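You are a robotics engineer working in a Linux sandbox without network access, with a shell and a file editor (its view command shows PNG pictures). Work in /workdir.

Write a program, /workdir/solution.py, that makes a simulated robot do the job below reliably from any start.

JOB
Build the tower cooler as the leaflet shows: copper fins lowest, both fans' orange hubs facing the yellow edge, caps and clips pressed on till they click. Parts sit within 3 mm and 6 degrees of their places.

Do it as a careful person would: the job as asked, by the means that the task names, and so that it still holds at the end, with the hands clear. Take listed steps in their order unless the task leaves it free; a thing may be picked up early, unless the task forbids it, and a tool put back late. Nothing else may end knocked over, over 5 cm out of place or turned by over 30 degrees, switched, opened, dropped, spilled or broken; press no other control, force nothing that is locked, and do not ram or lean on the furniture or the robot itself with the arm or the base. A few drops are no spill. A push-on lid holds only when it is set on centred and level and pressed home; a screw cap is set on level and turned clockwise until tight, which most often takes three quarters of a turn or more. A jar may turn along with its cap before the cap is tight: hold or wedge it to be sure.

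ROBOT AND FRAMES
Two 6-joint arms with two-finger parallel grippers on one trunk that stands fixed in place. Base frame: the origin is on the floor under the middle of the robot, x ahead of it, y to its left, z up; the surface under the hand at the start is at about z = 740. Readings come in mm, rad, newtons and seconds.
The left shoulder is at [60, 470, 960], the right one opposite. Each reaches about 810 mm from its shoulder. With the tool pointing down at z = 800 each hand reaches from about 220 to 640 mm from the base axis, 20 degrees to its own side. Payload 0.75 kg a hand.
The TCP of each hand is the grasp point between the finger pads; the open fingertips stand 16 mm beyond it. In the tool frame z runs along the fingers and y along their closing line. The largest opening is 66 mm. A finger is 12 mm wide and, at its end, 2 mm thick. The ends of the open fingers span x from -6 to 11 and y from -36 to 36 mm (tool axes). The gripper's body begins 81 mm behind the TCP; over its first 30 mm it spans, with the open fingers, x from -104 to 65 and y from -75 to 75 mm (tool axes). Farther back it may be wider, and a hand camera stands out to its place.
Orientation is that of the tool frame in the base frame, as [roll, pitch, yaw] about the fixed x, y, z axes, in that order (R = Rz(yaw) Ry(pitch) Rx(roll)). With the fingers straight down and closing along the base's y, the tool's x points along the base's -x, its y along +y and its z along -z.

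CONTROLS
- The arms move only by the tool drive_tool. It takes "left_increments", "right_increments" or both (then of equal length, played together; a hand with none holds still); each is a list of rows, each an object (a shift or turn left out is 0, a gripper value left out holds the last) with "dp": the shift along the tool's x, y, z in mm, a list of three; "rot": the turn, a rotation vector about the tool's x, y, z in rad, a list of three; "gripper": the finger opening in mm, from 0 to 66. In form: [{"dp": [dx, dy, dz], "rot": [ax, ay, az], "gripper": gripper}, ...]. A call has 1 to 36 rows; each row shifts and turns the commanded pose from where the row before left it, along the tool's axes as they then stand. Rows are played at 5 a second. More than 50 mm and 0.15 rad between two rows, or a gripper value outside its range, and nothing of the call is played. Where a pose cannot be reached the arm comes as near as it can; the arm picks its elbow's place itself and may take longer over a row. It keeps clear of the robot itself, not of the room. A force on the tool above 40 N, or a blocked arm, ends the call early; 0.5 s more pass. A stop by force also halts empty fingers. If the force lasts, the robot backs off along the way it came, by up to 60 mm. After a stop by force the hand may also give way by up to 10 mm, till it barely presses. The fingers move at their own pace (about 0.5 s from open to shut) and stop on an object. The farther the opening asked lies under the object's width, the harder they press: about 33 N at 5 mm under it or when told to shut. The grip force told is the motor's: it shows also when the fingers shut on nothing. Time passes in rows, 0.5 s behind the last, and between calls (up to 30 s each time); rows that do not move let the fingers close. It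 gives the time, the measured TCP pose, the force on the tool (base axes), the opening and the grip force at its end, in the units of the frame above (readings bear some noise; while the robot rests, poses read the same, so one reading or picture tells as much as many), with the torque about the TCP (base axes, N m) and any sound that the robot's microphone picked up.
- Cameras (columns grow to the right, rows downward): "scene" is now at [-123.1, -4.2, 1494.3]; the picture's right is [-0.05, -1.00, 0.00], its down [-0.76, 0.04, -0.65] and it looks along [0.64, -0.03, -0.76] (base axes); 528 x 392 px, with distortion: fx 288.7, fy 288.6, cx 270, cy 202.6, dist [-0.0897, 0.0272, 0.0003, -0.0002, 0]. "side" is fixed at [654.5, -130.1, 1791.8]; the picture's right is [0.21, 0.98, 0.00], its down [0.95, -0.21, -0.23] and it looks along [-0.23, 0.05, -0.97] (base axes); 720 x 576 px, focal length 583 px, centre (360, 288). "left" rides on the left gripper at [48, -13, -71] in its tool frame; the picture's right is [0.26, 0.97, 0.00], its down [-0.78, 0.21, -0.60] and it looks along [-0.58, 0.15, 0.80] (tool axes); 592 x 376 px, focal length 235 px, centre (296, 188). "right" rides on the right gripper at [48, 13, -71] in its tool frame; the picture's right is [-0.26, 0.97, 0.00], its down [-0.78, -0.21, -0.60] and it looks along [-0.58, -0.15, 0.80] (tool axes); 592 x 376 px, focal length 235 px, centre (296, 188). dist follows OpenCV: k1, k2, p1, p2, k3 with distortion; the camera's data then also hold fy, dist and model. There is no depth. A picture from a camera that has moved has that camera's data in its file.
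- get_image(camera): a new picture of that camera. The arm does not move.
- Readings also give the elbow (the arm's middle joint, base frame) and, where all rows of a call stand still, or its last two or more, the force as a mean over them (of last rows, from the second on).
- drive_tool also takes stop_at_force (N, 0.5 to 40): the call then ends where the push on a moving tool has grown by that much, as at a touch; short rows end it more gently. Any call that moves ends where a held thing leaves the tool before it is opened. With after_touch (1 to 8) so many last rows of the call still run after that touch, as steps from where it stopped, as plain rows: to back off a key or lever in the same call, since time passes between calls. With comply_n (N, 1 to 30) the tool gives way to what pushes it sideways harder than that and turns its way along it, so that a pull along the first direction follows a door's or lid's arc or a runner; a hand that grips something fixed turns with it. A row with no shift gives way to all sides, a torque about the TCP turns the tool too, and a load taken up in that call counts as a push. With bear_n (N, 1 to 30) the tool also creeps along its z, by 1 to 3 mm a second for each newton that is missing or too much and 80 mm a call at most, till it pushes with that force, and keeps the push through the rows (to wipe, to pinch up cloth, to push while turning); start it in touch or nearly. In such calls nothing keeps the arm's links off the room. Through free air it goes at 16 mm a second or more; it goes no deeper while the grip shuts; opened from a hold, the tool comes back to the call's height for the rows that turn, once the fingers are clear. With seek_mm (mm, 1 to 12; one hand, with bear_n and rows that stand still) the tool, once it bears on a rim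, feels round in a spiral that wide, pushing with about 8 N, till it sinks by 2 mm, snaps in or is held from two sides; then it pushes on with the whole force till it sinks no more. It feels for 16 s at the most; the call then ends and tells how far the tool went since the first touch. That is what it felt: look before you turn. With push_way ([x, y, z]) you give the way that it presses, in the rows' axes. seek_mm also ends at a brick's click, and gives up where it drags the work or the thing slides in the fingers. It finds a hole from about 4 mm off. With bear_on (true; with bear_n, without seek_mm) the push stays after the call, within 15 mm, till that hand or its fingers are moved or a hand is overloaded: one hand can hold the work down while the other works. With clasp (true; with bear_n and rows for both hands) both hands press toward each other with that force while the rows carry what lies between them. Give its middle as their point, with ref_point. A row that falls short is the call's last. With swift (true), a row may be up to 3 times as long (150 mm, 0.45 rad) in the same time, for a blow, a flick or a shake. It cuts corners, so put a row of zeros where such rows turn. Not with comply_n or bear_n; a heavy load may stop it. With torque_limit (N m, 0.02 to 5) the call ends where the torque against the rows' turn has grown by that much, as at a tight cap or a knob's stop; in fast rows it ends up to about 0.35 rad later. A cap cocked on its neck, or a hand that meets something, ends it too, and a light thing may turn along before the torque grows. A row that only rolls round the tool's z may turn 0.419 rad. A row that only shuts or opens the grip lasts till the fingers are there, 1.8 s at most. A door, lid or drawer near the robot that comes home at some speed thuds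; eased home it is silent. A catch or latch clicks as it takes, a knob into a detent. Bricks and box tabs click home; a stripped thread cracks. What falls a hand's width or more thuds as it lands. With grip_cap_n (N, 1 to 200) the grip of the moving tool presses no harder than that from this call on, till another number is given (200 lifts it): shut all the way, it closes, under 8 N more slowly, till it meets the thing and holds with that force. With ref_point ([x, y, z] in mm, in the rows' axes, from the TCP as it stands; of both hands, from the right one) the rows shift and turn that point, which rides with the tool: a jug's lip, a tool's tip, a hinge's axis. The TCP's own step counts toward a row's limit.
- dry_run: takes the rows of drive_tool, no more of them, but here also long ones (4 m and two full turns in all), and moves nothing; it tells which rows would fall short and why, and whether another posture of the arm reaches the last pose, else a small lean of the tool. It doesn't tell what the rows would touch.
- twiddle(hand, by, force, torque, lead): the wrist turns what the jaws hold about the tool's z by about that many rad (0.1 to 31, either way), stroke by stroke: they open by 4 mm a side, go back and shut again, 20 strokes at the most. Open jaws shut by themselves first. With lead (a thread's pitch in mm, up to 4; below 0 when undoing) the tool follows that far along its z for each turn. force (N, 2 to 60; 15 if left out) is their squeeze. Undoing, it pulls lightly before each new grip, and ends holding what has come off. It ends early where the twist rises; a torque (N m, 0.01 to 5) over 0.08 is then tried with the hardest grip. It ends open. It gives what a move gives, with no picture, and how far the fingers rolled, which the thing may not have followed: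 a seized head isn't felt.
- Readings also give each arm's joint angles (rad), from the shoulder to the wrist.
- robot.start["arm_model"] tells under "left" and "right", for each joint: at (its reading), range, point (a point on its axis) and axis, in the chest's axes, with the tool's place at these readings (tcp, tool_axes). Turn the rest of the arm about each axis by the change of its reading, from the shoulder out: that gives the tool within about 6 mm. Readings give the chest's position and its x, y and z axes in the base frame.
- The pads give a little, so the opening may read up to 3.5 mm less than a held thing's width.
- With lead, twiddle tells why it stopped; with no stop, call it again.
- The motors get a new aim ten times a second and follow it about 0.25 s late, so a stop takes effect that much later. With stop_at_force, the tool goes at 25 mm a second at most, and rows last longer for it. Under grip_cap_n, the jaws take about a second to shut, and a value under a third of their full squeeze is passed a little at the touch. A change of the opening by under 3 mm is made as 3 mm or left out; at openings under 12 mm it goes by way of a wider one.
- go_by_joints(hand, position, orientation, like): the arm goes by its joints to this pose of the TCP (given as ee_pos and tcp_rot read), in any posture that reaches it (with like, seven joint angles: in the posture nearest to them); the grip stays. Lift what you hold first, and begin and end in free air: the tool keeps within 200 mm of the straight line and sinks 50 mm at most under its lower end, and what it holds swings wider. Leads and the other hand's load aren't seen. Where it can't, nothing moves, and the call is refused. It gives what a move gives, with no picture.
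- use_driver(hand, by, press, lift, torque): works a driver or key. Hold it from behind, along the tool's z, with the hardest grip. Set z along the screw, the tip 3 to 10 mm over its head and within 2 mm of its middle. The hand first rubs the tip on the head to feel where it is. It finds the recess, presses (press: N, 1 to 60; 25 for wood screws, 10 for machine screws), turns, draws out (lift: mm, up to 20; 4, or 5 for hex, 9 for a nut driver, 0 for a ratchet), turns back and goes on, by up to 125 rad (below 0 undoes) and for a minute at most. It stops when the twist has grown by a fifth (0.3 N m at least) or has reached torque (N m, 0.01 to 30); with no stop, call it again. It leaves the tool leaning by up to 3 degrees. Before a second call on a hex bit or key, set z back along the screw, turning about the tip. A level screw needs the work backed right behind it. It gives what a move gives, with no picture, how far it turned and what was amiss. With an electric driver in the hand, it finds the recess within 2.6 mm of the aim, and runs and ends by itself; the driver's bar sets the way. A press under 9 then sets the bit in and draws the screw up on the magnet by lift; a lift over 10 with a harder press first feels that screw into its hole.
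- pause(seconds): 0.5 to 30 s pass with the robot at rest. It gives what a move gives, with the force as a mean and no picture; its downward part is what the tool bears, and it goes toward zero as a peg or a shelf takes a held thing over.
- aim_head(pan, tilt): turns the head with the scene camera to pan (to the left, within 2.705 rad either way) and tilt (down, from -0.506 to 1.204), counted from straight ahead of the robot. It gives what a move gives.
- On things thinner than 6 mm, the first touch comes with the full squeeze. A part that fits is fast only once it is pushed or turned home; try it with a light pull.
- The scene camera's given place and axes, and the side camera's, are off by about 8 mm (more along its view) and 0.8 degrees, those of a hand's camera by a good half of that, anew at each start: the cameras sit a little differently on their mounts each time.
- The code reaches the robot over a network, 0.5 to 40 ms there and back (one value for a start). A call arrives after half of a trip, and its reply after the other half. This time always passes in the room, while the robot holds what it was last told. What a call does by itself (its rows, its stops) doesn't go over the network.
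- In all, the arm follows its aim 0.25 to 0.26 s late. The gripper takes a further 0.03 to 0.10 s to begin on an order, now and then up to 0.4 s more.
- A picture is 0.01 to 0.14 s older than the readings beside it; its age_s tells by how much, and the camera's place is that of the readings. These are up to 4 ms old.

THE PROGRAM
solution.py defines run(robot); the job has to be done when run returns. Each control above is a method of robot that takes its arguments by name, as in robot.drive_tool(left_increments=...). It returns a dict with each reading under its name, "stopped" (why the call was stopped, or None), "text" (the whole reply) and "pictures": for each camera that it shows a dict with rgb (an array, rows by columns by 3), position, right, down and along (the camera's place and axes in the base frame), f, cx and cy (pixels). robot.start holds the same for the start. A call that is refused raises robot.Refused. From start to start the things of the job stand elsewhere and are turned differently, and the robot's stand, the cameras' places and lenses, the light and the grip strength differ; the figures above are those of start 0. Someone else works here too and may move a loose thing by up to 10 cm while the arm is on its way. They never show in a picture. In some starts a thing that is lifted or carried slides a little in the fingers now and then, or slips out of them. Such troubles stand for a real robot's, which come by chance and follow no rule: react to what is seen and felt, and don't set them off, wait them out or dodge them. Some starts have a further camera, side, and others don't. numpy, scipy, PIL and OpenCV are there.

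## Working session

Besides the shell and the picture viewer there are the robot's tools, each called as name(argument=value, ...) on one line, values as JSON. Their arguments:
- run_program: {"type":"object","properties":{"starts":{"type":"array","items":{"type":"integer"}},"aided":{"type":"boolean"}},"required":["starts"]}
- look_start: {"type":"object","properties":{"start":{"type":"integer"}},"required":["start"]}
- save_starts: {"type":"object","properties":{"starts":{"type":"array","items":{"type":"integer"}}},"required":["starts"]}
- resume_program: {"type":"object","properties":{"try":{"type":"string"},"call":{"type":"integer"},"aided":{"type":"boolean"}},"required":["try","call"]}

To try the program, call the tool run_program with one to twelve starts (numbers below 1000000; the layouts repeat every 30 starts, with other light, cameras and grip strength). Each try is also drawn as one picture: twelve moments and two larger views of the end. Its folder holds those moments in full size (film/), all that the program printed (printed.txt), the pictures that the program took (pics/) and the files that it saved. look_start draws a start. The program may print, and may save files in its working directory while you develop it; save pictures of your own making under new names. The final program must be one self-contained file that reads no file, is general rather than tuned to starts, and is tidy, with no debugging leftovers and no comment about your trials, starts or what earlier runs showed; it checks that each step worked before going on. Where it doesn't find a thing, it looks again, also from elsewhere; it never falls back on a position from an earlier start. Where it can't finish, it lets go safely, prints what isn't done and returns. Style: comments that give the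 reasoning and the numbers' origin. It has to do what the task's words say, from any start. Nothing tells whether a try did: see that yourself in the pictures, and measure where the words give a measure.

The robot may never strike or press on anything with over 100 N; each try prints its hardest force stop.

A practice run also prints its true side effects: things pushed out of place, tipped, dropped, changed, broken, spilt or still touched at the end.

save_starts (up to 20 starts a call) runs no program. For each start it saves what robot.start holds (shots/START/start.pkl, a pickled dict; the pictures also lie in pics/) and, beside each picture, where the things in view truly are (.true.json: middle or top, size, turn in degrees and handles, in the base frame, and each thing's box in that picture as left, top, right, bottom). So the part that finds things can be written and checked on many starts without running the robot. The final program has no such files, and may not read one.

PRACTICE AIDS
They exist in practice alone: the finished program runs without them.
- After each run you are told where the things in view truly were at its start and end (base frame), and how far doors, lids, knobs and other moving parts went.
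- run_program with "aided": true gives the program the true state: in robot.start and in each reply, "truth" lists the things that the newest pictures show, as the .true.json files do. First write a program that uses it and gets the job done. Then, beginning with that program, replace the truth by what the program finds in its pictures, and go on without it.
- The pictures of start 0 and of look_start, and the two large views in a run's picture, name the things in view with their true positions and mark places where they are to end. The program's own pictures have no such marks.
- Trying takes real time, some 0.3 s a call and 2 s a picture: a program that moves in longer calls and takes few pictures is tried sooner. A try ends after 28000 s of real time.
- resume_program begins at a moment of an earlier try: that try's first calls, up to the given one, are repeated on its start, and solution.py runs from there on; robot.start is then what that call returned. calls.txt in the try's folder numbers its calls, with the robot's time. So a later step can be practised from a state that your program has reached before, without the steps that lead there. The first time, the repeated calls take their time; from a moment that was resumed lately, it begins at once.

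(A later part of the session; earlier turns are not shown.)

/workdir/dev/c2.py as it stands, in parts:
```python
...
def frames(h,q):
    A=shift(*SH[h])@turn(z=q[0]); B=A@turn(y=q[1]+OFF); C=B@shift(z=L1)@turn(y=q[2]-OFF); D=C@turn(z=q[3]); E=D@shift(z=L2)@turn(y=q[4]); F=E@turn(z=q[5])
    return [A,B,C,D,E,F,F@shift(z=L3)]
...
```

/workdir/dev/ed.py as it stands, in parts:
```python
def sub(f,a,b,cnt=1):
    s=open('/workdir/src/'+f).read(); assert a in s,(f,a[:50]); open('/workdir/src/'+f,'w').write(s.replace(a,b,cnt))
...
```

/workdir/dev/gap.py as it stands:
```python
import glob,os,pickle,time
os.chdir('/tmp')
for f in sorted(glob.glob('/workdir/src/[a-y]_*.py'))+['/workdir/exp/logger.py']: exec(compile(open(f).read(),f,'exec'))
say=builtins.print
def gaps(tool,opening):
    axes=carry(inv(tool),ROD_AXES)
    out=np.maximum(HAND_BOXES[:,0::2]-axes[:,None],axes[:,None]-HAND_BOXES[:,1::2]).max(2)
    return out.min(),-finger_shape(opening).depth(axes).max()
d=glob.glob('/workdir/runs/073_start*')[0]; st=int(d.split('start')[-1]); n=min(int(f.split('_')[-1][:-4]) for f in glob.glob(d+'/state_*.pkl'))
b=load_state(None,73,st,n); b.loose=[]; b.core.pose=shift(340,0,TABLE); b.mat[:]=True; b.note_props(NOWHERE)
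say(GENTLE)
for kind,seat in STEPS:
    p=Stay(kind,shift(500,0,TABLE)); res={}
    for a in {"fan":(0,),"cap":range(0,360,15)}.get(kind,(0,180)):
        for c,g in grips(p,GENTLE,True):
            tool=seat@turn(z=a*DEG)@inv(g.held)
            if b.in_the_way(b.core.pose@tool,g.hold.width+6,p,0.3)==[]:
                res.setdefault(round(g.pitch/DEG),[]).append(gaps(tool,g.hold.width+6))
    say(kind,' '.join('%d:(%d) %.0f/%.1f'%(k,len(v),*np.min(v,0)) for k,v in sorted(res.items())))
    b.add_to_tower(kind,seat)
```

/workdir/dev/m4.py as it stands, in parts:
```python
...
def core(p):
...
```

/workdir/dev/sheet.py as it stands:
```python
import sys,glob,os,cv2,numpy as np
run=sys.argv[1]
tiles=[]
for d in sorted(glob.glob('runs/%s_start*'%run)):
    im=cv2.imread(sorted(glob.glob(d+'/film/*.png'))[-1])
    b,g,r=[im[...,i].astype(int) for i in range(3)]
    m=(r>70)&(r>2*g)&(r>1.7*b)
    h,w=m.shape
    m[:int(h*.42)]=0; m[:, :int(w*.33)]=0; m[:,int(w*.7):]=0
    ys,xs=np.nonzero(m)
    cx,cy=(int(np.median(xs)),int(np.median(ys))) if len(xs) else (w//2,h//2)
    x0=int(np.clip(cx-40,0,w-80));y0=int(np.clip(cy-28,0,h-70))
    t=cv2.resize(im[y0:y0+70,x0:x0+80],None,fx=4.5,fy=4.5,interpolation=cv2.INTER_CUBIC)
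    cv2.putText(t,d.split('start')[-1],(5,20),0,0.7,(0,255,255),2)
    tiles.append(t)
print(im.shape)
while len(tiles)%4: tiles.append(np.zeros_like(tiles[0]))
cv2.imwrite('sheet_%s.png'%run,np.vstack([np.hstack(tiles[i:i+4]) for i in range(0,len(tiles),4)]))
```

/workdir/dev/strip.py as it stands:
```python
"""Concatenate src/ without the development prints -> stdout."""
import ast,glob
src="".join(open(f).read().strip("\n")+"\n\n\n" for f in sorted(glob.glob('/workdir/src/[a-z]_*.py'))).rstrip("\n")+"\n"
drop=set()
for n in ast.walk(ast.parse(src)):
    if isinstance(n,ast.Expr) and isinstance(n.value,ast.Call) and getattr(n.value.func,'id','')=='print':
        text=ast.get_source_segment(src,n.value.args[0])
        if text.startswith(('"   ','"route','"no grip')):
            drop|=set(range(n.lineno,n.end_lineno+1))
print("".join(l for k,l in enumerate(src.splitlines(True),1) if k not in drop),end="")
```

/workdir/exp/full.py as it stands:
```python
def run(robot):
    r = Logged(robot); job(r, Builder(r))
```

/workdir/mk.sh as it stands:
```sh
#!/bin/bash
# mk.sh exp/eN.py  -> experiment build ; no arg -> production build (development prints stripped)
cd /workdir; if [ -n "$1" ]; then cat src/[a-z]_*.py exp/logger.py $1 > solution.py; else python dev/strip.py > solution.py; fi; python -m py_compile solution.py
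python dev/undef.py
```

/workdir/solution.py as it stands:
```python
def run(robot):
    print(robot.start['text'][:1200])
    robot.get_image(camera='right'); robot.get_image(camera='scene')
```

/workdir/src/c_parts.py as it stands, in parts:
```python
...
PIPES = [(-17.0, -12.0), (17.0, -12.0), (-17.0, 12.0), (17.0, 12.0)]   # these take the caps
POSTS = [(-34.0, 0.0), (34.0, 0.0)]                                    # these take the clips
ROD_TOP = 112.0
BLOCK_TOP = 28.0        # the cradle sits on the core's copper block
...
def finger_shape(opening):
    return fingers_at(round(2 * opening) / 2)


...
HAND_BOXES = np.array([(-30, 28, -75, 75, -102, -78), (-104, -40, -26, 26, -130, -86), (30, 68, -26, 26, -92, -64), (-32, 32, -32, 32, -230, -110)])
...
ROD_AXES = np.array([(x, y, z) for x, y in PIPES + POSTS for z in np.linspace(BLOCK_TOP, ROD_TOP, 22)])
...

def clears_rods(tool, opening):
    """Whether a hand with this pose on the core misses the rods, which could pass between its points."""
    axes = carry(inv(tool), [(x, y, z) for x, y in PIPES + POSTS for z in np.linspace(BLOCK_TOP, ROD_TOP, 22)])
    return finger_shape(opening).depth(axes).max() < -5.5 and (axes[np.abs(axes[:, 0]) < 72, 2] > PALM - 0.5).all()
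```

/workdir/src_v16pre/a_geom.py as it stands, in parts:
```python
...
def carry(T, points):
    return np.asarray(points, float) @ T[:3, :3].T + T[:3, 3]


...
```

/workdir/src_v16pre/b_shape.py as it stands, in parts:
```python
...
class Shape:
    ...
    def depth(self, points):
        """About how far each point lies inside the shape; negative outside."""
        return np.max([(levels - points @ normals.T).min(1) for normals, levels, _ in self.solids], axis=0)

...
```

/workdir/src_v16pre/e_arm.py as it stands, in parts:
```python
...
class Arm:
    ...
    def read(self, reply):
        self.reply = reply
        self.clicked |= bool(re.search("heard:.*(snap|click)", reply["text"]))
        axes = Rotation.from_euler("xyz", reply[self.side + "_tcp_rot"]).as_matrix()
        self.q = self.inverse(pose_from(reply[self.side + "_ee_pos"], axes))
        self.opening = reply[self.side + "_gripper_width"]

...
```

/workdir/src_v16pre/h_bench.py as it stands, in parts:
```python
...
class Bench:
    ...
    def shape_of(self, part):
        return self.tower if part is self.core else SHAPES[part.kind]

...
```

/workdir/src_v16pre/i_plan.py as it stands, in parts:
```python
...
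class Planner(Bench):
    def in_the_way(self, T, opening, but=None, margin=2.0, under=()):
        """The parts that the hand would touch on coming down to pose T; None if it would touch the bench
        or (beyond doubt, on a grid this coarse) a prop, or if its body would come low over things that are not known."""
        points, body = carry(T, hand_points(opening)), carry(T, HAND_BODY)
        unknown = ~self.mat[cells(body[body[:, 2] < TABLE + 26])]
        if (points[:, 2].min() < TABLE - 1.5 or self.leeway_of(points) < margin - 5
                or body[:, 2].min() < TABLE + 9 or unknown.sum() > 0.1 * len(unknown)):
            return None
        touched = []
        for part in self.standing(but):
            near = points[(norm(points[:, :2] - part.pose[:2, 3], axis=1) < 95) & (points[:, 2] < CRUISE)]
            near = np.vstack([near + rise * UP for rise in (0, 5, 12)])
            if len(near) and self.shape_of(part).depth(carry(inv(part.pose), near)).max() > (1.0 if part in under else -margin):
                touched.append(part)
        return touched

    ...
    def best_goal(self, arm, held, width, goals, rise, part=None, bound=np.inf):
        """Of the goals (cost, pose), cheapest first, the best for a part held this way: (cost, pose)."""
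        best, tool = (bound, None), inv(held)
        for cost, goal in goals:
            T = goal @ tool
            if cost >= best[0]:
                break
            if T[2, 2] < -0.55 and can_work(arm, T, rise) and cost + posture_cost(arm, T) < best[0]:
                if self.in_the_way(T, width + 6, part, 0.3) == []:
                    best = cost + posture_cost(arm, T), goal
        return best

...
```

```bash
cd /workdir && python - <<'E'
exec(open('/workdir/dev/ed.py').read())
sub('c_parts.py','''def clears_rods(tool, opening):
    """Whether a hand with this pose on the core misses the rods, which could pass between its points."""
    axes = carry(inv(tool), [(x, y, z) for x, y in PIPES + POSTS for z in np.linspace(BLOCK_TOP, ROD_TOP, 22)])
''','''def rod_depth(tool, opening):
    """How far the rods, 3 in radius, reach into a hand with this pose on the core.  They could pass between its points."""
    axes = carry(inv(tool), ROD_AXES)
    inside = np.minimum(axes[:, None] - HAND_BOXES[:, 0::2], HAND_BOXES[:, 1::2] - axes[:, None]).min(2)
    return 3 + max(inside.max(), finger_shape(opening).depth(axes).max())


def clears_rods(tool, opening):
    """Whether a hand that grips the core with this pose has room for the rods between its fingers and under its palm."""
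    axes = carry(inv(tool), ROD_AXES)
''')
sub('i_plan.py','''            if len(near) and self.shape_of(part).depth(carry(inv(part.pose), near)).max() > (1.0 if part in under else -margin):
                touched.append(part)
''','''            most = 1.0 if part in under else -margin
            if len(near) and (self.shape_of(part).depth(carry(inv(part.pose), near)).max() > most
                              or (part is self.core and rod_depth(inv(part.pose) @ T, opening) > most)):
                touched.append(part)
''')
sub('i_plan.py','''                if self.in_the_way(T, width + 6, part, 0.3) == []:
''','''                on_tower = norm((goal - self.core.pose)[:2, 3]) < 45      # where room is tight, but the camera aims the hand
                if self.in_the_way(T, width + 6, part, 0.3 if on_tower else 3) == []:
''')
E
python dev/gap.py | cut -c1-200; tail -12 dev/mock.py | cut -c1-260; (timeout 560 python dev/mock.py none 0 30 > /tmp/m_none.txt 2>&1 &  timeout 560 python dev/mock.py core 0 40 > /tmp/m_core.txt 2>&1; wait); cut -c1-150 /tmp/m_none.txt | head -32;  cut -c1-150 /tmp/m_core.txt | head -42
```

```text
(0, 8, 15, 22, -10, -20)
cradle -20:(36) 11/11.7 -10:(36) 9/11.7 0:(36) 6/11.7 8:(12) 14/11.8 15:(24) 10/11.8 22:(36) 7/11.8
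copper -20:(36) 17/11.8 -10:(36) 16/11.7 0:(36) 13/11.8 8:(36) 8/11.7 15:(36) 5/11.9 22:(36) 6/11.9
copper -20:(36) 23/11.8 -10:(36) 23/11.7 0:(36) 22/11.7 8:(36) 17/11.8 15:(36) 13/11.9 22:(36) 11/11.9
aluminium -20:(36) 29/11.7 -10:(36) 31/11.7 0:(36) 30/11.7 8:(36) 25/11.8 15:(36) 21/11.8 22:(36) 18/11.8
aluminium -20:(36) 35/11.7 -10:(36) 37/11.7 0:(36) 39/11.6 8:(36) 33/11.7 15:(36) 29/11.8 22:(36) 26/11.8
aluminium -20:(36) 43/11.7 -10:(36) 45/11.9 0:(36) 47/11.7 8:(36) 42/11.7 15:(36) 38/11.7 22:(36) 34/11.7
aluminium -20:(36) 49/11.7 -10:(36) 52/11.9 0:(36) 56/11.9 8:(36) 50/11.7 15:(36) 46/11.7 22:(36) 42/11.7
cover -20:(36) 55/11.7 -10:(36) 59/11.8 0:(36) 64/11.9 8:(36) 59/11.8 15:(36) 54/11.7 22:(36) 50/11.7
cap -20:(576) 64/3.4 -10:(576) 69/4.3 0:(576) 75/5.4 8:(576) 69/5.3 15:(576) 63/4.6 22:(576) 58/3.9
cap -20:(576) 64/3.4 -10:(576) 69/4.3 0:(576) 75/5.4 8:(576) 69/5.3 15:(576) 63/4.6 22:(576) 58/3.9
cap -20:(576) 64/3.4 -10:(576) 69/4.3 0:(576) 75/5.4 8:(576) 69/5.3 15:(576) 63/4.6 22:(576) 58/3.9
cap -20:(576) 64/3.4 -10:(576) 69/4.3 0:(576) 75/5.4 8:(576) 69/5.3 15:(576) 63/4.6 22:(576) 58/3.9
fan -20:(6) 67/7.7 -10:(6) 71/9.1 0:(6) 76/10.4 8:(6) 72/10.4 15:(6) 69/9.6 22:(6) 66/8.7
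fan -20:(6) 67/7.7 -10:(6) 71/9.1 0:(6) 76/10.4 8:(6) 72/10.4 15:(6) 69/9.6 22:(6) 66/8.7
clip -20:(4) 86/10.7 -10:(4) 88/10.3 0:(4) 89/9.5 8:(4) 88/9.8 15:(4) 87/10.3 22:(4) 85/10.3
clip -20:(4) 86/10.7 -10:(4) 88/10.3 0:(4) 89/9.5 8:(4) 88/9.8 15:(4) 87/10.3 22:(4) 85/10.3
if __name__=='__main__':
    mode,s0,n=sys.argv[1],int(sys.argv[2]),int(sys.argv[3])
    for seed in ([s0+k for k in range(n)] if len(sys.argv)<5 else map(int,sys.argv[4].split(','))):
        b,src=scenario(mode,seed); LOG.clear(); t=time.time()
        if b is None: continue
        try:
            for number,(kind,seat) in enumerate(STEPS): b.do_step(number,kind,seat)
            res='ok'
        except Failure as e: res='FAIL %s'%e
        except Exception as e: res='CRASH %r %s'%(e,traceback.format_exc()[-300:].replace('\n','|'))
        tr=[l[14:60] for l in LOG if l.startswith('Once more')]
        say(mode,seed,src,b.moved,'site %.0f,%.0f'%tuple(b.core.pose[:2,3]),'acts',b.acts,'pushes',sum(l.startswith('push') for l in LOG),'t%.0f'%(time.time()-t),res,dict(collections.Counter(t for t in tr if 'not where' not in t)) or '',flush=True)
Still running in the background as job /tmp/bash_jobs.1000/fe330aa8977c (pid 18862).
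```

```bash
cd /workdir; cut -c1-130 /tmp/m_none.txt | head -32;  cut -c1-130 /tmp/m_core.txt | head -42
```

```text
none 0 (65, 90)  site 385,-37 acts 20 pushes 0 t12 ok 
none 1 (66, 91)  site 355,-18 acts 28 pushes 0 t19 ok 
none 2 (70, 122)  site 355,-21 acts 28 pushes 1 t23 ok 
none 3 (70, 153)  site 346,0 acts 28 pushes 0 t20 ok 
none 4 (69, 124)  site 336,-8 acts 26 pushes 0 t15 ok 
none 5 (66, 95)  site 328,6 acts 23 pushes 0 t16 ok 
none 6 (66, 96)  site 350,10 acts 26 pushes 0 t19 ok 
none 7 (69, 127)  site 338,-9 acts 27 pushes 0 t13 ok 
none 8 (66, 98)  site 302,-32 acts 28 pushes 0 t16 ok 
none 9 (66, 99)  site 332,2 acts 26 pushes 0 t15 ok 
none 10 (70, 130)  site 345,-16 acts 26 pushes 0 t16 ok 
none 11 (63, 71)  site 352,8 acts 25 pushes 0 t19 ok 
none 12 (66, 102)  site 325,2 acts 27 pushes 0 t20 ok 
none 13 (70, 133)  site 333,7 acts 25 pushes 0 t18 ok 
none 14 (63, 74)  site 355,-34 acts 25 pushes 0 t16 ok 
none 15 (70, 135)  site 331,-7 acts 25 pushes 0 t14 ok 
none 16 (68, 106)  site 321,-1 acts 20 pushes 0 t8 ok 
none 17 (68, 107)  site 353,6 acts 26 pushes 0 t23 ok 
none 18 (70, 138)  site 347,2 acts 22 pushes 0 t12 ok 
none 19 (68, 109)  site 320,-39 acts 20 pushes 0 t7 ok 
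none 20 (68, 110)  site 343,1 acts 25 pushes 0 t16 ok 
none 21 (68, 111)  site 354,2 acts 24 pushes 0 t16 ok 
none 22 (68, 112)  site 347,-3 acts 30 pushes 0 t23 ok 
none 23 (65, 83)  site 342,-4 acts 28 pushes 0 t19 ok 
none 24 (65, 84)  site 337,7 acts 25 pushes 0 t15 ok 
none 25 (69, 115)  site 349,20 acts 33 pushes 0 t31 ok 
none 26 (69, 116)  site 327,3 acts 25 pushes 0 t14 ok 
none 27 (65, 87)  site 342,-13 acts 27 pushes 0 t19 ok 
none 28 (69, 118)  site 344,1 acts 28 pushes 0 t19 ok 
none 29 (69, 119)  site 348,1 acts 22 pushes 0 t10 ok 
core 0 (65, 90) core->346,-127 site 371,-39 acts 22 pushes 0 t18 ok 
core 1 (66, 91) core->546,-31 site 363,-11 acts 27 pushes 0 t17 ok 
core 2 (70, 122) core->542,34 site 365,-4 acts 29 pushes 1 t28 ok 
core 3 (70, 153) core->622,12 site 349,10 acts 29 pushes 0 t26 ok 
core 4 (69, 124) core->550,49 site 333,1 acts 29 pushes 0 t20 ok 
core 5 (66, 95) core->353,99 site 323,9 acts 22 pushes 0 t16 ok 
core 6 (66, 96) core->392,44 site 341,11 acts 24 pushes 0 t17 ok 
core 7 (69, 127) core->409,-120 site 333,-5 acts 24 pushes 0 t9 ok 
core 8 (66, 98) core->446,-17 site 331,-36 acts 28 pushes 0 t18 ok 
core 9 (66, 99) core->474,-133 site 346,-10 acts 27 pushes 0 t17 ok 
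core 10 (70, 130) core->558,-79 site 357,-21 acts 26 pushes 0 t20 ok 
core 11 (63, 71) core->499,39 site 355,-1 acts 25 pushes 0 t25 ok 
core 12 (66, 102) core->597,6 site 361,-8 acts 32 pushes 0 t24 ok 
core 13 (70, 133) core->387,20 site 341,5 acts 23 pushes 0 t19 ok 
core 14 (63, 74) core->420,-104 site 381,-31 acts 22 pushes 0 t12 ok 
core 15 (70, 135) core->476,107 site 344,-0 acts 27 pushes 0 t19 ok 
core 16 (68, 106) core->418,15 site 323,4 acts 21 pushes 0 t10 ok 
core 17 (68, 107) core->474,36 site 359,1 acts 25 pushes 0 t21 ok 
core 18 (70, 138) core->345,90 site 334,5 acts 23 pushes 0 t17 ok 
core 19 (68, 109) core->294,-56 site 313,-31 acts 18 pushes 0 t6 ok 
core 20 (68, 110) core->567,11 site 348,-10 acts 27 pushes 0 t18 ok 
core 21 (68, 111) core->571,19 site 338,6 acts 31 pushes 0 t36 ok 
core 22 (68, 112) core->577,57 site 339,5 acts 31 pushes 0 t29 ok 
core 23 (65, 83) core->485,-41 site 333,9 acts 25 pushes 0 t15 ok 
core 24 (65, 84) core->473,58 site 331,7 acts 26 pushes 0 t18 ok 
core 25 (69, 115) core->576,162 site 349,-13 acts 37 pushes 0 t43 ok 
core 26 (69, 116) core->429,-67 site 348,-11 acts 24 pushes 0 t14 ok 
core 27 (65, 87) core->582,58 site 350,-13 acts 29 pushes 0 t22 ok 
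```

```bash
cd /workdir && cp -r src src_v16
./mk.sh exp/full.py
```

```text
(no output)
```

run_program(starts=[326,416,396,397,398,399,400,401,415,418,421,412], aided=true)

```text
start 326: the program ran to its end; ended at 1257 s after 904 calls; force stops 0; side effects: none; picture: runs/080_start326/film.png
truly, at the start (base frame, mm): cooler core middle [462.0, -34.0, 796.0], turned -93.0 degrees; fan cradle middle [610.0, -23.0, 751.0], turned -3.0 degrees; copper fin pack middle [445.0, 144.0, 759.0], turned -80.0 degrees; copper fin pack middle [500.0, 263.0, 759.0], turned -80.0 degrees; aluminium fin pack middle [352.0, 237.0, 759.0], turned -80.0 degrees; aluminium fin pack middle [519.0, 157.0, 759.0], turned -80.0 degrees; aluminium fin pack middle [371.0, 131.0, 759.0], turned -80.0 degrees; aluminium fin pack middle [426.0, 250.0, 759.0], turned -80.0 degrees; top cover middle [568.0, -398.0, 744.0], turned 132.0 degrees; cooler fan middle [370.0, -172.0, 780.0], turned -12.0 degrees; cooler fan middle [692.0, -295.0, 780.0], turned -123.0 degrees; pipe cap middle [582.0, -180.0, 746.0], turned 66.0 degrees; pipe cap middle [488.0, -190.0, 746.0], turned 174.0 degrees; pipe cap middle [346.0, -426.0, 746.0], turned -6.0 degrees; pipe cap middle [620.0, -178.0, 746.0], turned -5.0 degrees; fan clip middle [288.0, -5.0, 746.0], turned 178.0 degrees
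truly, at the end (base frame, mm): cooler core middle [328.0, 0.0, 796.0], turned -89.0 degrees; fan cradle middle [328.0, 0.0, 779.0], turned 91.0 degrees; copper fin pack middle [328.0, -1.0, 788.0], turned -89.0 degrees; copper fin pack middle [328.0, 0.0, 797.0], turned -89.0 degrees; aluminium fin pack middle [328.0, -1.0, 814.0], turned -89.0 degrees; aluminium fin pack middle [328.0, -1.0, 822.0], turned -89.0 degrees; aluminium fin pack middle [328.0, -1.0, 805.0], turned -89.0 degrees; aluminium fin pack middle [328.0, -1.0, 830.0], turned -89.0 degrees; top cover middle [328.0, 0.0, 839.0], turned -89.0 degrees; cooler fan middle [293.0, -1.0, 817.0], turned -89.0 degrees; cooler fan middle [363.0, 0.0, 817.0], turned -89.0 degrees; pipe cap middle [340.0, 17.0, 850.0], turned 96.0 degrees; pipe cap middle [316.0, 17.0, 850.0], turned -155.0 degrees; pipe cap middle [317.0, -17.0, 850.0], turned 53.0 degrees; pipe cap middle [341.0, -17.0, 850.0], turned 11.0 degrees; fan clip middle [328.0, 34.0, 856.0], turned 91.0 degrees
62 Once more, as the right arm stopped in row 9 (right hand): the held thing left the tool.
227 Once more, as the right arm stopped in row 5 (right hand): the held thing left the tool.
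323 Once more, as the left arm stopped in row 9 (left hand): the held thing left the tool.
340 Once more, as the left arm stopped in row 6 (left hand): the held thing left the tool.
673 Once more, as the fan does not go into its pocket.
833 Once more, as the right arm stopped in row 5 (right hand): the held thing left the tool.
904 built 16 cpu 101

start 416: the program ran to its end; ended at 1062 s after 732 calls; force stops 0; side effects: none; picture: runs/080_start416/film.png
truly, at the start (base frame, mm): cooler core middle [462.0, -34.0, 796.0], turned -93.0 degrees; fan cradle middle [610.0, -23.0, 751.0], turned -3.0 degrees; copper fin pack middle [445.0, 144.0, 759.0], turned -80.0 degrees; copper fin pack middle [500.0, 263.0, 759.0], turned -80.0 degrees; aluminium fin pack middle [352.0, 237.0, 759.0], turned -80.0 degrees; aluminium fin pack middle [519.0, 157.0, 759.0], turned -80.0 degrees; aluminium fin pack middle [371.0, 131.0, 759.0], turned -80.0 degrees; aluminium fin pack middle [426.0, 250.0, 759.0], turned -80.0 degrees; top cover middle [568.0, -398.0, 744.0], turned 132.0 degrees; cooler fan middle [370.0, -172.0, 780.0], turned -12.0 degrees; cooler fan middle [692.0, -295.0, 780.0], turned -123.0 degrees; pipe cap middle [582.0, -180.0, 746.0], turned 66.0 degrees; pipe cap middle [488.0, -190.0, 746.0], turned 174.0 degrees; pipe cap middle [346.0, -426.0, 746.0], turned -6.0 degrees; pipe cap middle [620.0, -178.0, 746.0], turned -5.0 degrees; fan clip middle [288.0, -5.0, 746.0], turned 178.0 degrees
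truly, at the end (base frame, mm): cooler core middle [330.0, -10.0, 796.0], turned -95.0 degrees; fan cradle middle [330.0, -9.0, 779.0], turned 85.0 degrees; copper fin pack middle [330.0, -10.0, 788.0], turned -95.0 degrees; copper fin pack middle [330.0, -9.0, 797.0], turned -95.0 degrees; aluminium fin pack middle [330.0, -10.0, 814.0], turned -95.0 degrees; aluminium fin pack middle [330.0, -9.0, 822.0], turned -95.0 degrees; aluminium fin pack middle [330.0, -10.0, 805.0], turned -95.0 degrees; aluminium fin pack middle [330.0, -10.0, 830.0], turned -95.0 degrees; top cover middle [330.0, -10.0, 839.0], turned -95.0 degrees; cooler fan middle [296.0, -7.0, 817.0], turned -95.0 degrees; cooler fan middle [366.0, -12.0, 817.0], turned -95.0 degrees; pipe cap middle [343.0, 6.0, 850.0], turned 91.0 degrees; pipe cap middle [320.0, 8.0, 850.0], turned -162.0 degrees; pipe cap middle [317.0, -26.0, 850.0], turned 45.0 degrees; pipe cap middle [340.0, -28.0, 850.0], turned 17.0 degrees; fan clip middle [333.0, 24.0, 856.0], turned 85.0 degrees
314 Once more, as the left arm stopped in row 9 (left hand): the held thing left the tool.
579 Once more, as the right arm stopped in row 28 (right hand): the held thing left the tool.
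732 built 16 cpu 82

start 396: the program ran to its end; ended at 1129 s after 765 calls; force stops 0; side effects: none; picture: runs/080_start396/film.png
truly, at the start (base frame, mm): cooler core middle [439.0, 14.0, 796.0], turned 80.0 degrees; fan cradle middle [419.0, -142.0, 751.0], turned -96.0 degrees; copper fin pack middle [545.0, 190.0, 759.0], turned -73.0 degrees; copper fin pack middle [585.0, 315.0, 759.0], turned -73.0 degrees; aluminium fin pack middle [441.0, 271.0, 759.0], turned -73.0 degrees; aluminium fin pack middle [616.0, 212.0, 759.0], turned -73.0 degrees; aluminium fin pack middle [473.0, 168.0, 759.0], turned -73.0 degrees; aluminium fin pack middle [513.0, 293.0, 759.0], turned -73.0 degrees; top cover middle [594.0, 48.0, 744.0], turned -30.0 degrees; cooler fan middle [554.0, -203.0, 780.0], turned -101.0 degrees; cooler fan middle [650.0, -189.0, 780.0], turned 124.0 degrees; pipe cap middle [302.0, -39.0, 746.0], turned -46.0 degrees; pipe cap middle [634.0, -103.0, 746.0], turned 31.0 degrees; pipe cap middle [341.0, 51.0, 746.0], turned -31.0 degrees; pipe cap middle [697.0, -268.0, 746.0], turned 132.0 degrees; fan clip middle [349.0, -356.0, 746.0], turned 70.0 degrees
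truly, at the end (base frame, mm): cooler core middle [353.0, 7.0, 796.0], turned 80.0 degrees; fan cradle middle [353.0, 6.0, 779.0], turned -100.0 degrees; copper fin pack middle [353.0, 6.0, 788.0], turned -100.0 degrees; copper fin pack middle [353.0, 6.0, 797.0], turned -100.0 degrees; aluminium fin pack middle [353.0, 7.0, 814.0], turned -100.0 degrees; aluminium fin pack middle [353.0, 6.0, 830.0], turned -100.0 degrees; aluminium fin pack middle [353.0, 7.0, 805.0], turned -100.0 degrees; aluminium fin pack middle [353.0, 6.0, 822.0], turned -100.0 degrees; top cover middle [353.0, 6.0, 839.0], turned -100.0 degrees; cooler fan middle [388.0, 0.0, 817.0], turned 80.0 degrees; cooler fan middle [318.0, 12.0, 817.0], turned 80.0 degrees; pipe cap middle [368.0, 21.0, 850.0], turned -70.0 degrees; pipe cap middle [344.0, 25.0, 850.0], turned 97.0 degrees; pipe cap middle [362.0, -12.0, 850.0], turned -65.0 degrees; pipe cap middle [338.0, -8.0, 850.0], turned 179.0 degrees; fan clip middle [359.0, 40.0, 856.0], turned -100.0 degrees
481 Once more, as something lies where the cap was to go.
565 Once more, as the fan had to be turned.
574 Once more, as the fingers met something beside the fan.
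577 Once more, as the fan is not where it was.
765 built 16 cpu 89

start 397: the program ran to its end; ended at 1143 s after 800 calls; force stops 0; side effects: none; picture: runs/080_start397/film.png
truly, at the start (base frame, mm): cooler core middle [494.0, -109.0, 796.0], turned -91.0 degrees; fan cradle middle [314.0, 47.0, 751.0], turned 180.0 degrees; copper fin pack middle [527.0, 93.0, 759.0], turned -76.0 degrees; copper fin pack middle [574.0, 216.0, 759.0], turned -76.0 degrees; aluminium fin pack middle [428.0, 180.0, 759.0], turned -76.0 degrees; aluminium fin pack middle [600.0, 111.0, 759.0], turned -76.0 degrees; aluminium fin pack middle [455.0, 75.0, 759.0], turned -76.0 degrees; aluminium fin pack middle [501.0, 198.0, 759.0], turned -76.0 degrees; top cover middle [657.0, -224.0, 744.0], turned 43.0 degrees; cooler fan middle [731.0, -374.0, 780.0], turned 166.0 degrees; cooler fan middle [645.0, -412.0, 780.0], turned -85.0 degrees; pipe cap middle [373.0, -137.0, 746.0], turned 79.0 degrees; pipe cap middle [490.0, -202.0, 746.0], turned -6.0 degrees; pipe cap middle [581.0, -322.0, 746.0], turned -14.0 degrees; pipe cap middle [422.0, -297.0, 754.0], turned -78.0 degrees; fan clip middle [648.0, -95.0, 746.0], turned -152.0 degrees
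truly, at the end (base frame, mm): cooler core middle [337.0, -4.0, 796.0], turned -101.0 degrees; fan cradle middle [337.0, -5.0, 779.0], turned -101.0 degrees; copper fin pack middle [337.0, -4.0, 797.0], turned -101.0 degrees; copper fin pack middle [337.0, -4.0, 788.0], turned -101.0 degrees; aluminium fin pack middle [337.0, -4.0, 814.0], turned -101.0 degrees; aluminium fin pack middle [337.0, -4.0, 830.0], turned -101.0 degrees; aluminium fin pack middle [337.0, -4.0, 805.0], turned -101.0 degrees; aluminium fin pack middle [337.0, -4.0, 822.0], turned -101.0 degrees; top cover middle [337.0, -5.0, 839.0], turned 79.0 degrees; cooler fan middle [372.0, -11.0, 817.0], turned -100.0 degrees; cooler fan middle [303.0, 2.0, 817.0], turned -101.0 degrees; pipe cap middle [352.0, 10.0, 850.0], turned 50.0 degrees; pipe cap middle [322.0, -18.0, 850.0], turned 27.0 degrees; pipe cap middle [329.0, 15.0, 850.0], turned 35.0 degrees; pipe cap middle [346.0, -23.0, 850.0], turned -58.0 degrees; fan clip middle [331.0, -37.0, 856.0], turned 79.0 degrees
216 Once more, as the right arm stopped in row 6 (right hand): the held thing left the tool.
800 built 16 cpu 94

start 398: the program ran to its end; ended at 1325 s after 906 calls; force stops 0; side effects: none; picture: runs/080_start398/film.png
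truly, at the start (base frame, mm): cooler core middle [499.0, -94.0, 796.0], turned -165.0 degrees; fan cradle middle [407.0, -229.0, 751.0], turned -94.0 degrees; copper fin pack middle [448.0, 112.0, 759.0], turned -68.0 degrees; copper fin pack middle [478.0, 240.0, 759.0], turned -68.0 degrees; aluminium fin pack middle [339.0, 184.0, 759.0], turned -68.0 degrees; aluminium fin pack middle [518.0, 140.0, 759.0], turned -68.0 degrees; aluminium fin pack middle [379.0, 84.0, 759.0], turned -68.0 degrees; aluminium fin pack middle [408.0, 212.0, 759.0], turned -68.0 degrees; top cover middle [261.0, -344.0, 744.0], turned -7.0 degrees; cooler fan middle [522.0, -231.0, 780.0], turned 152.0 degrees; cooler fan middle [531.0, -347.0, 780.0], turned -67.0 degrees; pipe cap middle [453.0, -480.0, 746.0], turned -171.0 degrees; pipe cap middle [645.0, -362.0, 746.0], turned 119.0 degrees; pipe cap middle [360.0, -74.0, 746.0], turned -41.0 degrees; pipe cap middle [570.0, -415.0, 746.0], turned 88.0 degrees; fan clip middle [381.0, -302.0, 750.0], turned 90.0 degrees
truly, at the end (base frame, mm): cooler core middle [314.0, -28.0, 796.0], turned -140.0 degrees; fan cradle middle [314.0, -28.0, 779.0], turned -139.0 degrees; copper fin pack middle [314.0, -28.0, 788.0], turned -139.0 degrees; copper fin pack middle [314.0, -28.0, 797.0], turned -139.0 degrees; aluminium fin pack middle [314.0, -28.0, 814.0], turned -139.0 degrees; aluminium fin pack middle [314.0, -28.0, 830.0], turned -139.0 degrees; aluminium fin pack middle [314.0, -28.0, 805.0], turned -139.0 degrees; aluminium fin pack middle [314.0, -28.0, 822.0], turned -139.0 degrees; top cover middle [314.0, -27.0, 839.0], turned 41.0 degrees; cooler fan middle [291.0, -2.0, 817.0], turned -139.0 degrees; cooler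 fan middle [337.0, -54.0, 817.0], turned -139.0 degrees; pipe cap middle [319.0, -8.0, 850.0], turned -112.0 degrees; pipe cap middle [309.0, -48.0, 850.0], turned 161.0 degrees; pipe cap middle [293.0, -30.0, 850.0], turned 0.0 degrees; pipe cap middle [335.0, -26.0, 850.0], turned 169.0 degrees; fan clip middle [288.0, -50.0, 856.0], turned -139.0 degrees
172 Once more, as the core is not where it was.
545 Once more, as the left arm stopped in row 9 (left hand): the held thing left the tool.
678 Once more, as the right arm stopped in row 8 (right hand): the held thing left the tool.
906 built 16 cpu 121

start 399: the program ran to its end; ended at 1017 s after 692 calls; force stops 0; side effects: none; picture: runs/080_start399/film.png
truly, at the start (base frame, mm): cooler core middle [500.0, -85.0, 796.0], turned -90.0 degrees; fan cradle middle [491.0, -239.0, 751.0], turned -80.0 degrees; copper fin pack middle [511.0, 110.0, 759.0], turned -88.0 degrees; copper fin pack middle [582.0, 221.0, 759.0], turned -88.0 degrees; aluminium fin pack middle [433.0, 216.0, 759.0], turned -88.0 degrees; aluminium fin pack middle [586.0, 113.0, 759.0], turned -88.0 degrees; aluminium fin pack middle [436.0, 108.0, 759.0], turned -88.0 degrees; aluminium fin pack middle [508.0, 218.0, 759.0], turned -88.0 degrees; top cover middle [624.0, -63.0, 744.0], turned 154.0 degrees; cooler fan middle [312.0, -463.0, 780.0], turned -164.0 degrees; cooler fan middle [650.0, -480.0, 780.0], turned 24.0 degrees; pipe cap middle [374.0, -245.0, 746.0], turned -12.0 degrees; pipe cap middle [629.0, -202.0, 746.0], turned -164.0 degrees; pipe cap middle [460.0, 12.0, 746.0], turned 133.0 degrees; pipe cap middle [300.0, -240.0, 746.0], turned -120.0 degrees; fan clip middle [536.0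, -363.0, 746.0], turned -176.0 degrees
truly, at the end (base frame, mm): cooler core middle [329.0, -1.0, 796.0], turned -90.0 degrees; fan cradle middle [330.0, -1.0, 779.0], turned -90.0 degrees; copper fin pack middle [330.0, -1.0, 788.0], turned -90.0 degrees; copper fin pack middle [329.0, -1.0, 797.0], turned -90.0 degrees; aluminium fin pack middle [329.0, -1.0, 814.0], turned -90.0 degrees; aluminium fin pack middle [329.0, -1.0, 830.0], turned -90.0 degrees; aluminium fin pack middle [329.0, -1.0, 805.0], turned -90.0 degrees; aluminium fin pack middle [329.0, -1.0, 822.0], turned -90.0 degrees; top cover middle [329.0, -1.0, 839.0], turned -90.0 degrees; cooler fan middle [294.0, -1.0, 817.0], turned -90.0 degrees; cooler fan middle [365.0, -2.0, 817.0], turned -90.0 degrees; pipe cap middle [317.0, -18.0, 850.0], turned 20.0 degrees; pipe cap middle [341.0, -18.0, 850.0], turned -132.0 degrees; pipe cap middle [341.0, 16.0, 850.0], turned 121.0 degrees; pipe cap middle [317.0, 16.0, 850.0], turned -102.0 degrees; fan clip middle [329.0, 33.0, 856.0], turned -90.0 degrees
692 built 16 cpu 79

start 400: the program ran to its end; ended at 987 s after 665 calls; force stops 0; side effects: none; picture: runs/080_start400/film.png
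truly, at the start (base frame, mm): cooler core middle [519.0, -58.0, 796.0], turned -88.0 degrees; fan cradle middle [353.0, -226.0, 751.0], turned 174.0 degrees; copper fin pack middle [487.0, 116.0, 759.0], turned -80.0 degrees; copper fin pack middle [541.0, 236.0, 759.0], turned -80.0 degrees; aluminium fin pack middle [394.0, 209.0, 759.0], turned -80.0 degrees; aluminium fin pack middle [561.0, 130.0, 759.0], turned -80.0 degrees; aluminium fin pack middle [413.0, 103.0, 759.0], turned -80.0 degrees; aluminium fin pack middle [468.0, 222.0, 759.0], turned -80.0 degrees; top cover middle [395.0, -104.0, 744.0], turned 91.0 degrees; cooler fan middle [435.0, -242.0, 780.0], turned -96.0 degrees; cooler fan middle [631.0, -291.0, 780.0], turned -156.0 degrees; pipe cap middle [616.0, -184.0, 746.0], turned 84.0 degrees; pipe cap middle [320.0, -467.0, 746.0], turned -133.0 degrees; pipe cap middle [667.0, -451.0, 746.0], turned -18.0 degrees; pipe cap middle [659.0, -204.0, 746.0], turned 168.0 degrees; fan clip middle [314.0, -103.0, 746.0], turned 29.0 degrees
truly, at the end (base frame, mm): cooler core middle [354.0, -28.0, 796.0], turned -94.0 degrees; fan cradle middle [355.0, -29.0, 779.0], turned -95.0 degrees; copper fin pack middle [354.0, -29.0, 788.0], turned -95.0 degrees; copper fin pack middle [354.0, -29.0, 797.0], turned -95.0 degrees; aluminium fin pack middle [355.0, -29.0, 814.0], turned -94.0 degrees; aluminium fin pack middle [354.0, -29.0, 830.0], turned -94.0 degrees; aluminium fin pack middle [354.0, -29.0, 805.0], turned -95.0 degrees; aluminium fin pack middle [355.0, -29.0, 822.0], turned -94.0 degrees; top cover middle [355.0, -29.0, 839.0], turned 86.0 degrees; cooler fan middle [319.0, -26.0, 817.0], turned -95.0 degrees; cooler fan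 middle [389.0, -32.0, 817.0], turned -94.0 degrees; pipe cap middle [368.0, -12.0, 850.0], turned 106.0 degrees; pipe cap middle [344.0, -11.0, 850.0], turned -79.0 degrees; pipe cap middle [341.0, -44.0, 850.0], turned 36.0 degrees; pipe cap middle [365.0, -46.0, 850.0], turned -154.0 degrees; fan clip middle [357.0, 6.0, 856.0], turned -95.0 degrees
665 built 16 cpu 80

start 401: the program ran to its end; ended at 1048 s after 711 calls; force stops 0; side effects: none; picture: runs/080_start401/film.png
truly, at the start (base frame, mm): cooler core middle [449.0, 31.0, 796.0], turned -95.0 degrees; fan cradle middle [457.0, -115.0, 751.0], turned -111.0 degrees; copper fin pack middle [421.0, 203.0, 759.0], turned -109.0 degrees; copper fin pack middle [527.0, 280.0, 759.0], turned -109.0 degrees; aluminium fin pack middle [385.0, 329.0, 759.0], turned -109.0 degrees; aluminium fin pack middle [492.0, 178.0, 759.0], turned -109.0 degrees; aluminium fin pack middle [350.0, 227.0, 759.0], turned -109.0 degrees; aluminium fin pack middle [456.0, 305.0, 759.0], turned -109.0 degrees; top cover middle [597.0, -113.0, 744.0], turned -105.0 degrees; cooler fan middle [687.0, -329.0, 780.0], turned -150.0 degrees; cooler fan middle [629.0, 36.0, 780.0], turned -68.0 degrees; pipe cap middle [578.0, -5.0, 746.0], turned -7.0 degrees; pipe cap middle [601.0, -109.0, 754.0], turned -85.0 degrees; pipe cap middle [374.0, -227.0, 746.0], turned 174.0 degrees; pipe cap middle [296.0, -101.0, 746.0], turned -150.0 degrees; fan clip middle [382.0, -374.0, 746.0], turned 88.0 degrees
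truly, at the end (base frame, mm): cooler core middle [344.0, 11.0, 796.0], turned -97.0 degrees; fan cradle middle [344.0, 11.0, 779.0], turned -97.0 degrees; copper fin pack middle [344.0, 11.0, 788.0], turned -97.0 degrees; copper fin pack middle [344.0, 11.0, 797.0], turned -97.0 degrees; aluminium fin pack middle [344.0, 11.0, 822.0], turned -97.0 degrees; aluminium fin pack middle [344.0, 11.0, 814.0], turned -97.0 degrees; aluminium fin pack middle [344.0, 12.0, 805.0], turned -97.0 degrees; aluminium fin pack middle [344.0, 11.0, 830.0], turned -97.0 degrees; top cover middle [344.0, 11.0, 839.0], turned -97.0 degrees; cooler fan middle [309.0, 15.0, 817.0], turned -97.0 degrees; cooler fan middle [378.0, 7.0, 817.0], turned -97.0 degrees; pipe cap middle [354.0, -7.0, 850.0], turned -6.0 degrees; pipe cap middle [334.0, 29.0, 850.0], turned -119.0 degrees; pipe cap middle [330.0, -4.0, 850.0], turned -163.0 degrees; pipe cap middle [358.0, 26.0, 850.0], turned -153.0 degrees; fan clip middle [340.0, -23.0, 856.0], turned 83.0 degrees
135 Once more, as the core is not where it was.
711 built 16 cpu 90

start 415: the program ran to its end; ended at 1287 s after 864 calls; force stops 0; side effects: none; picture: runs/080_start415/film.png
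truly, at the start (base frame, mm): cooler core middle [572.0, 127.0, 796.0], turned -36.0 degrees; fan cradle middle [356.0, -35.0, 751.0], turned 172.0 degrees; copper fin pack middle [451.0, 306.0, 759.0], turned -107.0 degrees; copper fin pack middle [554.0, 388.0, 759.0], turned -107.0 degrees; aluminium fin pack middle [411.0, 431.0, 759.0], turned -107.0 degrees; aluminium fin pack middle [523.0, 284.0, 759.0], turned -107.0 degrees; aluminium fin pack middle [380.0, 328.0, 759.0], turned -107.0 degrees; aluminium fin pack middle [482.0, 409.0, 759.0], turned -107.0 degrees; top cover middle [492.0, -40.0, 744.0], turned -121.0 degrees; cooler fan middle [450.0, 74.0, 780.0], turned -76.0 degrees; cooler fan middle [713.0, -169.0, 780.0], turned 16.0 degrees; pipe cap middle [409.0, -167.0, 754.0], turned 73.0 degrees; pipe cap middle [324.0, 171.0, 746.0], turned -95.0 degrees; pipe cap middle [276.0, -164.0, 746.0], turned 133.0 degrees; pipe cap middle [348.0, 72.0, 746.0], turned -177.0 degrees; fan clip middle [425.0, -288.0, 746.0], turned 82.0 degrees
truly, at the end (base frame, mm): cooler core middle [350.0, -12.0, 796.0], turned -57.0 degrees; fan cradle middle [350.0, -12.0, 779.0], turned -57.0 degrees; copper fin pack middle [351.0, -12.0, 797.0], turned -57.0 degrees; copper fin pack middle [350.0, -12.0, 788.0], turned 123.0 degrees; aluminium fin pack middle [350.0, -12.0, 805.0], turned 123.0 degrees; aluminium fin pack middle [350.0, -12.0, 830.0], turned -57.0 degrees; aluminium fin pack middle [350.0, -12.0, 822.0], turned -57.0 degrees; aluminium fin pack middle [350.0, -12.0, 814.0], turned 123.0 degrees; top cover middle [350.0, -12.0, 839.0], turned -57.0 degrees; cooler fan middle [321.0, -31.0, 817.0], turned -57.0 degrees; cooler fan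 middle [379.0, 8.0, 817.0], turned -57.0 degrees; pipe cap middle [331.0, -4.0, 850.0], turned 93.0 degrees; pipe cap middle [351.0, 9.0, 850.0], turned -104.0 degrees; pipe cap middle [370.0, -19.0, 850.0], turned 123.0 degrees; pipe cap middle [350.0, -33.0, 850.0], turned -123.0 degrees; fan clip middle [332.0, 17.0, 856.0], turned -57.0 degrees
114 Once more, as the core is not where it was.
864 built 16 cpu 113

start 418: the program ran to its end; ended at 1752 s after 1167 calls; force stops 0; side effects: none; picture: runs/080_start418/film.png
truly, at the start (base frame, mm): cooler core middle [504.0, 59.0, 796.0], turned 71.0 degrees; fan cradle middle [324.0, -60.0, 751.0], turned 131.0 degrees; copper fin pack middle [428.0, 259.0, 759.0], turned -112.0 degrees; copper fin pack middle [537.0, 332.0, 759.0], turned -112.0 degrees; aluminium fin pack middle [398.0, 388.0, 759.0], turned -112.0 degrees; aluminium fin pack middle [497.0, 232.0, 759.0], turned -112.0 degrees; aluminium fin pack middle [358.0, 287.0, 759.0], turned -112.0 degrees; aluminium fin pack middle [468.0, 360.0, 759.0], turned -112.0 degrees; top cover middle [539.0, -97.0, 744.0], turned -104.0 degrees; cooler fan middle [531.0, -236.0, 780.0], turned 44.0 degrees; cooler fan middle [439.0, -99.0, 780.0], turned 114.0 degrees; pipe cap middle [392.0, -330.0, 746.0], turned -159.0 degrees; pipe cap middle [378.0, -264.0, 754.0], turned 44.0 degrees; pipe cap middle [546.0, -97.0, 754.0], turned 17.0 degrees; pipe cap middle [275.0, -170.0, 746.0], turned -145.0 degrees; fan clip middle [679.0, -201.0, 746.0], turned 128.0 degrees
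truly, at the end (base frame, mm): cooler core middle [336.0, 14.0, 796.0], turned 79.0 degrees; fan cradle middle [337.0, 14.0, 779.0], turned 80.0 degrees; copper fin pack middle [336.0, 14.0, 788.0], turned -100.0 degrees; copper fin pack middle [336.0, 14.0, 797.0], turned 80.0 degrees; aluminium fin pack middle [336.0, 14.0, 822.0], turned 80.0 degrees; aluminium fin pack middle [336.0, 14.0, 814.0], turned -100.0 degrees; aluminium fin pack middle [336.0, 14.0, 805.0], turned -100.0 degrees; aluminium fin pack middle [336.0, 15.0, 830.0], turned 80.0 degrees; top cover middle [336.0, 15.0, 839.0], turned -100.0 degrees; cooler fan middle [302.0, 20.0, 817.0], turned 80.0 degrees; cooler fan middle [371.0, 7.0, 817.0], turned 80.0 degrees; pipe cap middle [327.0, 33.0, 850.0], turned -27.0 degrees; pipe cap middle [345.0, -5.0, 850.0], turned 77.0 degrees; pipe cap middle [351.0, 29.0, 850.0], turned 20.0 degrees; pipe cap middle [321.0, 0.0, 850.0], turned -141.0 degrees; fan clip middle [342.0, 48.0, 856.0], turned 80.0 degrees
598 Once more, as the cap lies otherwise than it seemed.
603 Once more, as the cap lies otherwise than it seemed.
644 Once more, as the cap is not where it was.
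655 Once more, as the cap is not where it was.
666 Once more, as the cap is not where it was.
679 Once more, as the cap had to be pushed free.
690 Once more, as the cap lies otherwise than it seemed.
691 Once more, as the right arm cannot reach a pose.
691 Once more, as the right arm cannot reach a pose.
697 Once more, as the cap had to be pushed free.
708 Once more, as the cap lies otherwise than it seemed.
1167 built 16 cpu 124

start 421: the program ran to its end; ended at 1414 s after 978 calls; force stops 0; side effects: none; picture: runs/080_start421/film.png
truly, at the start (base frame, mm): cooler core middle [597.0, -41.0, 796.0], turned 175.0 degrees; fan cradle middle [335.0, -31.0, 751.0], turned 8.0 degrees; copper fin pack middle [442.0, 138.0, 759.0], turned -76.0 degrees; copper fin pack middle [489.0, 261.0, 759.0], turned -76.0 degrees; aluminium fin pack middle [343.0, 225.0, 759.0], turned -76.0 degrees; aluminium fin pack middle [515.0, 156.0, 759.0], turned -76.0 degrees; aluminium fin pack middle [369.0, 120.0, 759.0], turned -76.0 degrees; aluminium fin pack middle [416.0, 243.0, 759.0], turned -76.0 degrees; top cover middle [463.0, 16.0, 744.0], turned 15.0 degrees; cooler fan middle [469.0, -147.0, 780.0], turned -164.0 degrees; cooler fan middle [338.0, -441.0, 780.0], turned -17.0 degrees; pipe cap middle [590.0, -175.0, 746.0], turned -111.0 degrees; pipe cap middle [558.0, -264.0, 746.0], turned 145.0 degrees; pipe cap middle [497.0, -221.0, 746.0], turned -50.0 degrees; pipe cap middle [660.0, -212.0, 746.0], turned 79.0 degrees; fan clip middle [313.0, -286.0, 754.0], turned 38.0 degrees
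truly, at the end (base frame, mm): cooler core middle [347.0, -21.0, 796.0], turned -129.0 degrees; fan cradle middle [346.0, -21.0, 779.0], turned 52.0 degrees; copper fin pack middle [347.0, -22.0, 788.0], turned -129.0 degrees; copper fin pack middle [347.0, -21.0, 797.0], turned -128.0 degrees; aluminium fin pack middle [347.0, -22.0, 814.0], turned -128.0 degrees; aluminium fin pack middle [347.0, -22.0, 822.0], turned -128.0 degrees; aluminium fin pack middle [347.0, -21.0, 805.0], turned -128.0 degrees; aluminium fin pack middle [347.0, -21.0, 830.0], turned -129.0 degrees; top cover middle [347.0, -21.0, 839.0], turned 51.0 degrees; cooler fan middle [469.0, -200.0, 780.0], turned -160.0 degrees; cooler fan middle [338.0, -441.0, 780.0], turned -17.0 degrees; pipe cap middle [327.0, -27.0, 850.0], turned -63.0 degrees; pipe cap middle [348.0, -1.0, 850.0], turned 180.0 degrees; pipe cap middle [497.0, -221.0, 746.0], turned -50.0 degrees; pipe cap middle [367.0, -16.0, 850.0], turned 112.0 degrees; fan clip middle [313.0, -286.0, 754.0], turned 38.0 degrees
186 Once more, as the core is not where it was.
374 Once more, as the right arm stopped in row 15 (right hand): the held thing left the tool.
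631 Once more, as the cap is not where it was.
751 Once more, as the cap seems to lie where it cannot be taken.
782 Once more, as the cap seems to lie where it cannot be taken.
796 Once more, as the cap seems to lie where it cannot be taken.
822 Once more, as the cap seems to lie where it cannot be taken.
971 FAIL no cap can be found that lies fit for a grip
978 built 11 cpu 111

start 412: the program ran to its end; ended at 1106 s after 777 calls; force stops 0; side effects: none; picture: runs/080_start412/film.png
truly, at the start (base frame, mm): cooler core middle [537.0, 32.0, 796.0], turned -89.0 degrees; fan cradle middle [476.0, -117.0, 751.0], turned 151.0 degrees; copper fin pack middle [523.0, 202.0, 759.0], turned -95.0 degrees; copper fin pack middle [607.0, 302.0, 759.0], turned -95.0 degrees; aluminium fin pack middle [458.0, 317.0, 759.0], turned -95.0 degrees; aluminium fin pack middle [597.0, 195.0, 759.0], turned -95.0 degrees; aluminium fin pack middle [448.0, 209.0, 759.0], turned -95.0 degrees; aluminium fin pack middle [533.0, 309.0, 759.0], turned -95.0 degrees; top cover middle [602.0, -87.0, 744.0], turned -178.0 degrees; cooler fan middle [430.0, 82.0, 780.0], turned -63.0 degrees; cooler fan middle [634.0, -198.0, 780.0], turned 123.0 degrees; pipe cap middle [462.0, -252.0, 754.0], turned -61.0 degrees; pipe cap middle [446.0, -16.0, 746.0], turned -176.0 degrees; pipe cap middle [370.0, -110.0, 746.0], turned -36.0 degrees; pipe cap middle [593.0, -83.0, 754.0], turned -153.0 degrees; fan clip middle [688.0, -340.0, 746.0], turned -39.0 degrees
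truly, at the end (base frame, mm): cooler core middle [354.0, -18.0, 796.0], turned -82.0 degrees; fan cradle middle [353.0, -18.0, 779.0], turned -82.0 degrees; copper fin pack middle [353.0, -18.0, 788.0], turned -82.0 degrees; copper fin pack middle [353.0, -18.0, 797.0], turned -82.0 degrees; aluminium fin pack middle [353.0, -18.0, 814.0], turned -82.0 degrees; aluminium fin pack middle [353.0, -18.0, 830.0], turned -82.0 degrees; aluminium fin pack middle [353.0, -18.0, 805.0], turned -82.0 degrees; aluminium fin pack middle [353.0, -18.0, 822.0], turned -82.0 degrees; top cover middle [353.0, -18.0, 839.0], turned -82.0 degrees; cooler fan middle [318.0, -23.0, 817.0], turned -82.0 degrees; cooler fan middle [388.0, -14.0, 817.0], turned -82.0 degrees; pipe cap middle [363.0, 1.0, 850.0], turned -40.0 degrees; pipe cap middle [368.0, -33.0, 850.0], turned -170.0 degrees; pipe cap middle [339.0, -3.0, 850.0], turned -75.0 degrees; pipe cap middle [344.0, -36.0, 850.0], turned -137.0 degrees; fan clip middle [358.0, -52.0, 856.0], turned 98.0 degrees
777 built 16 cpu 93
```

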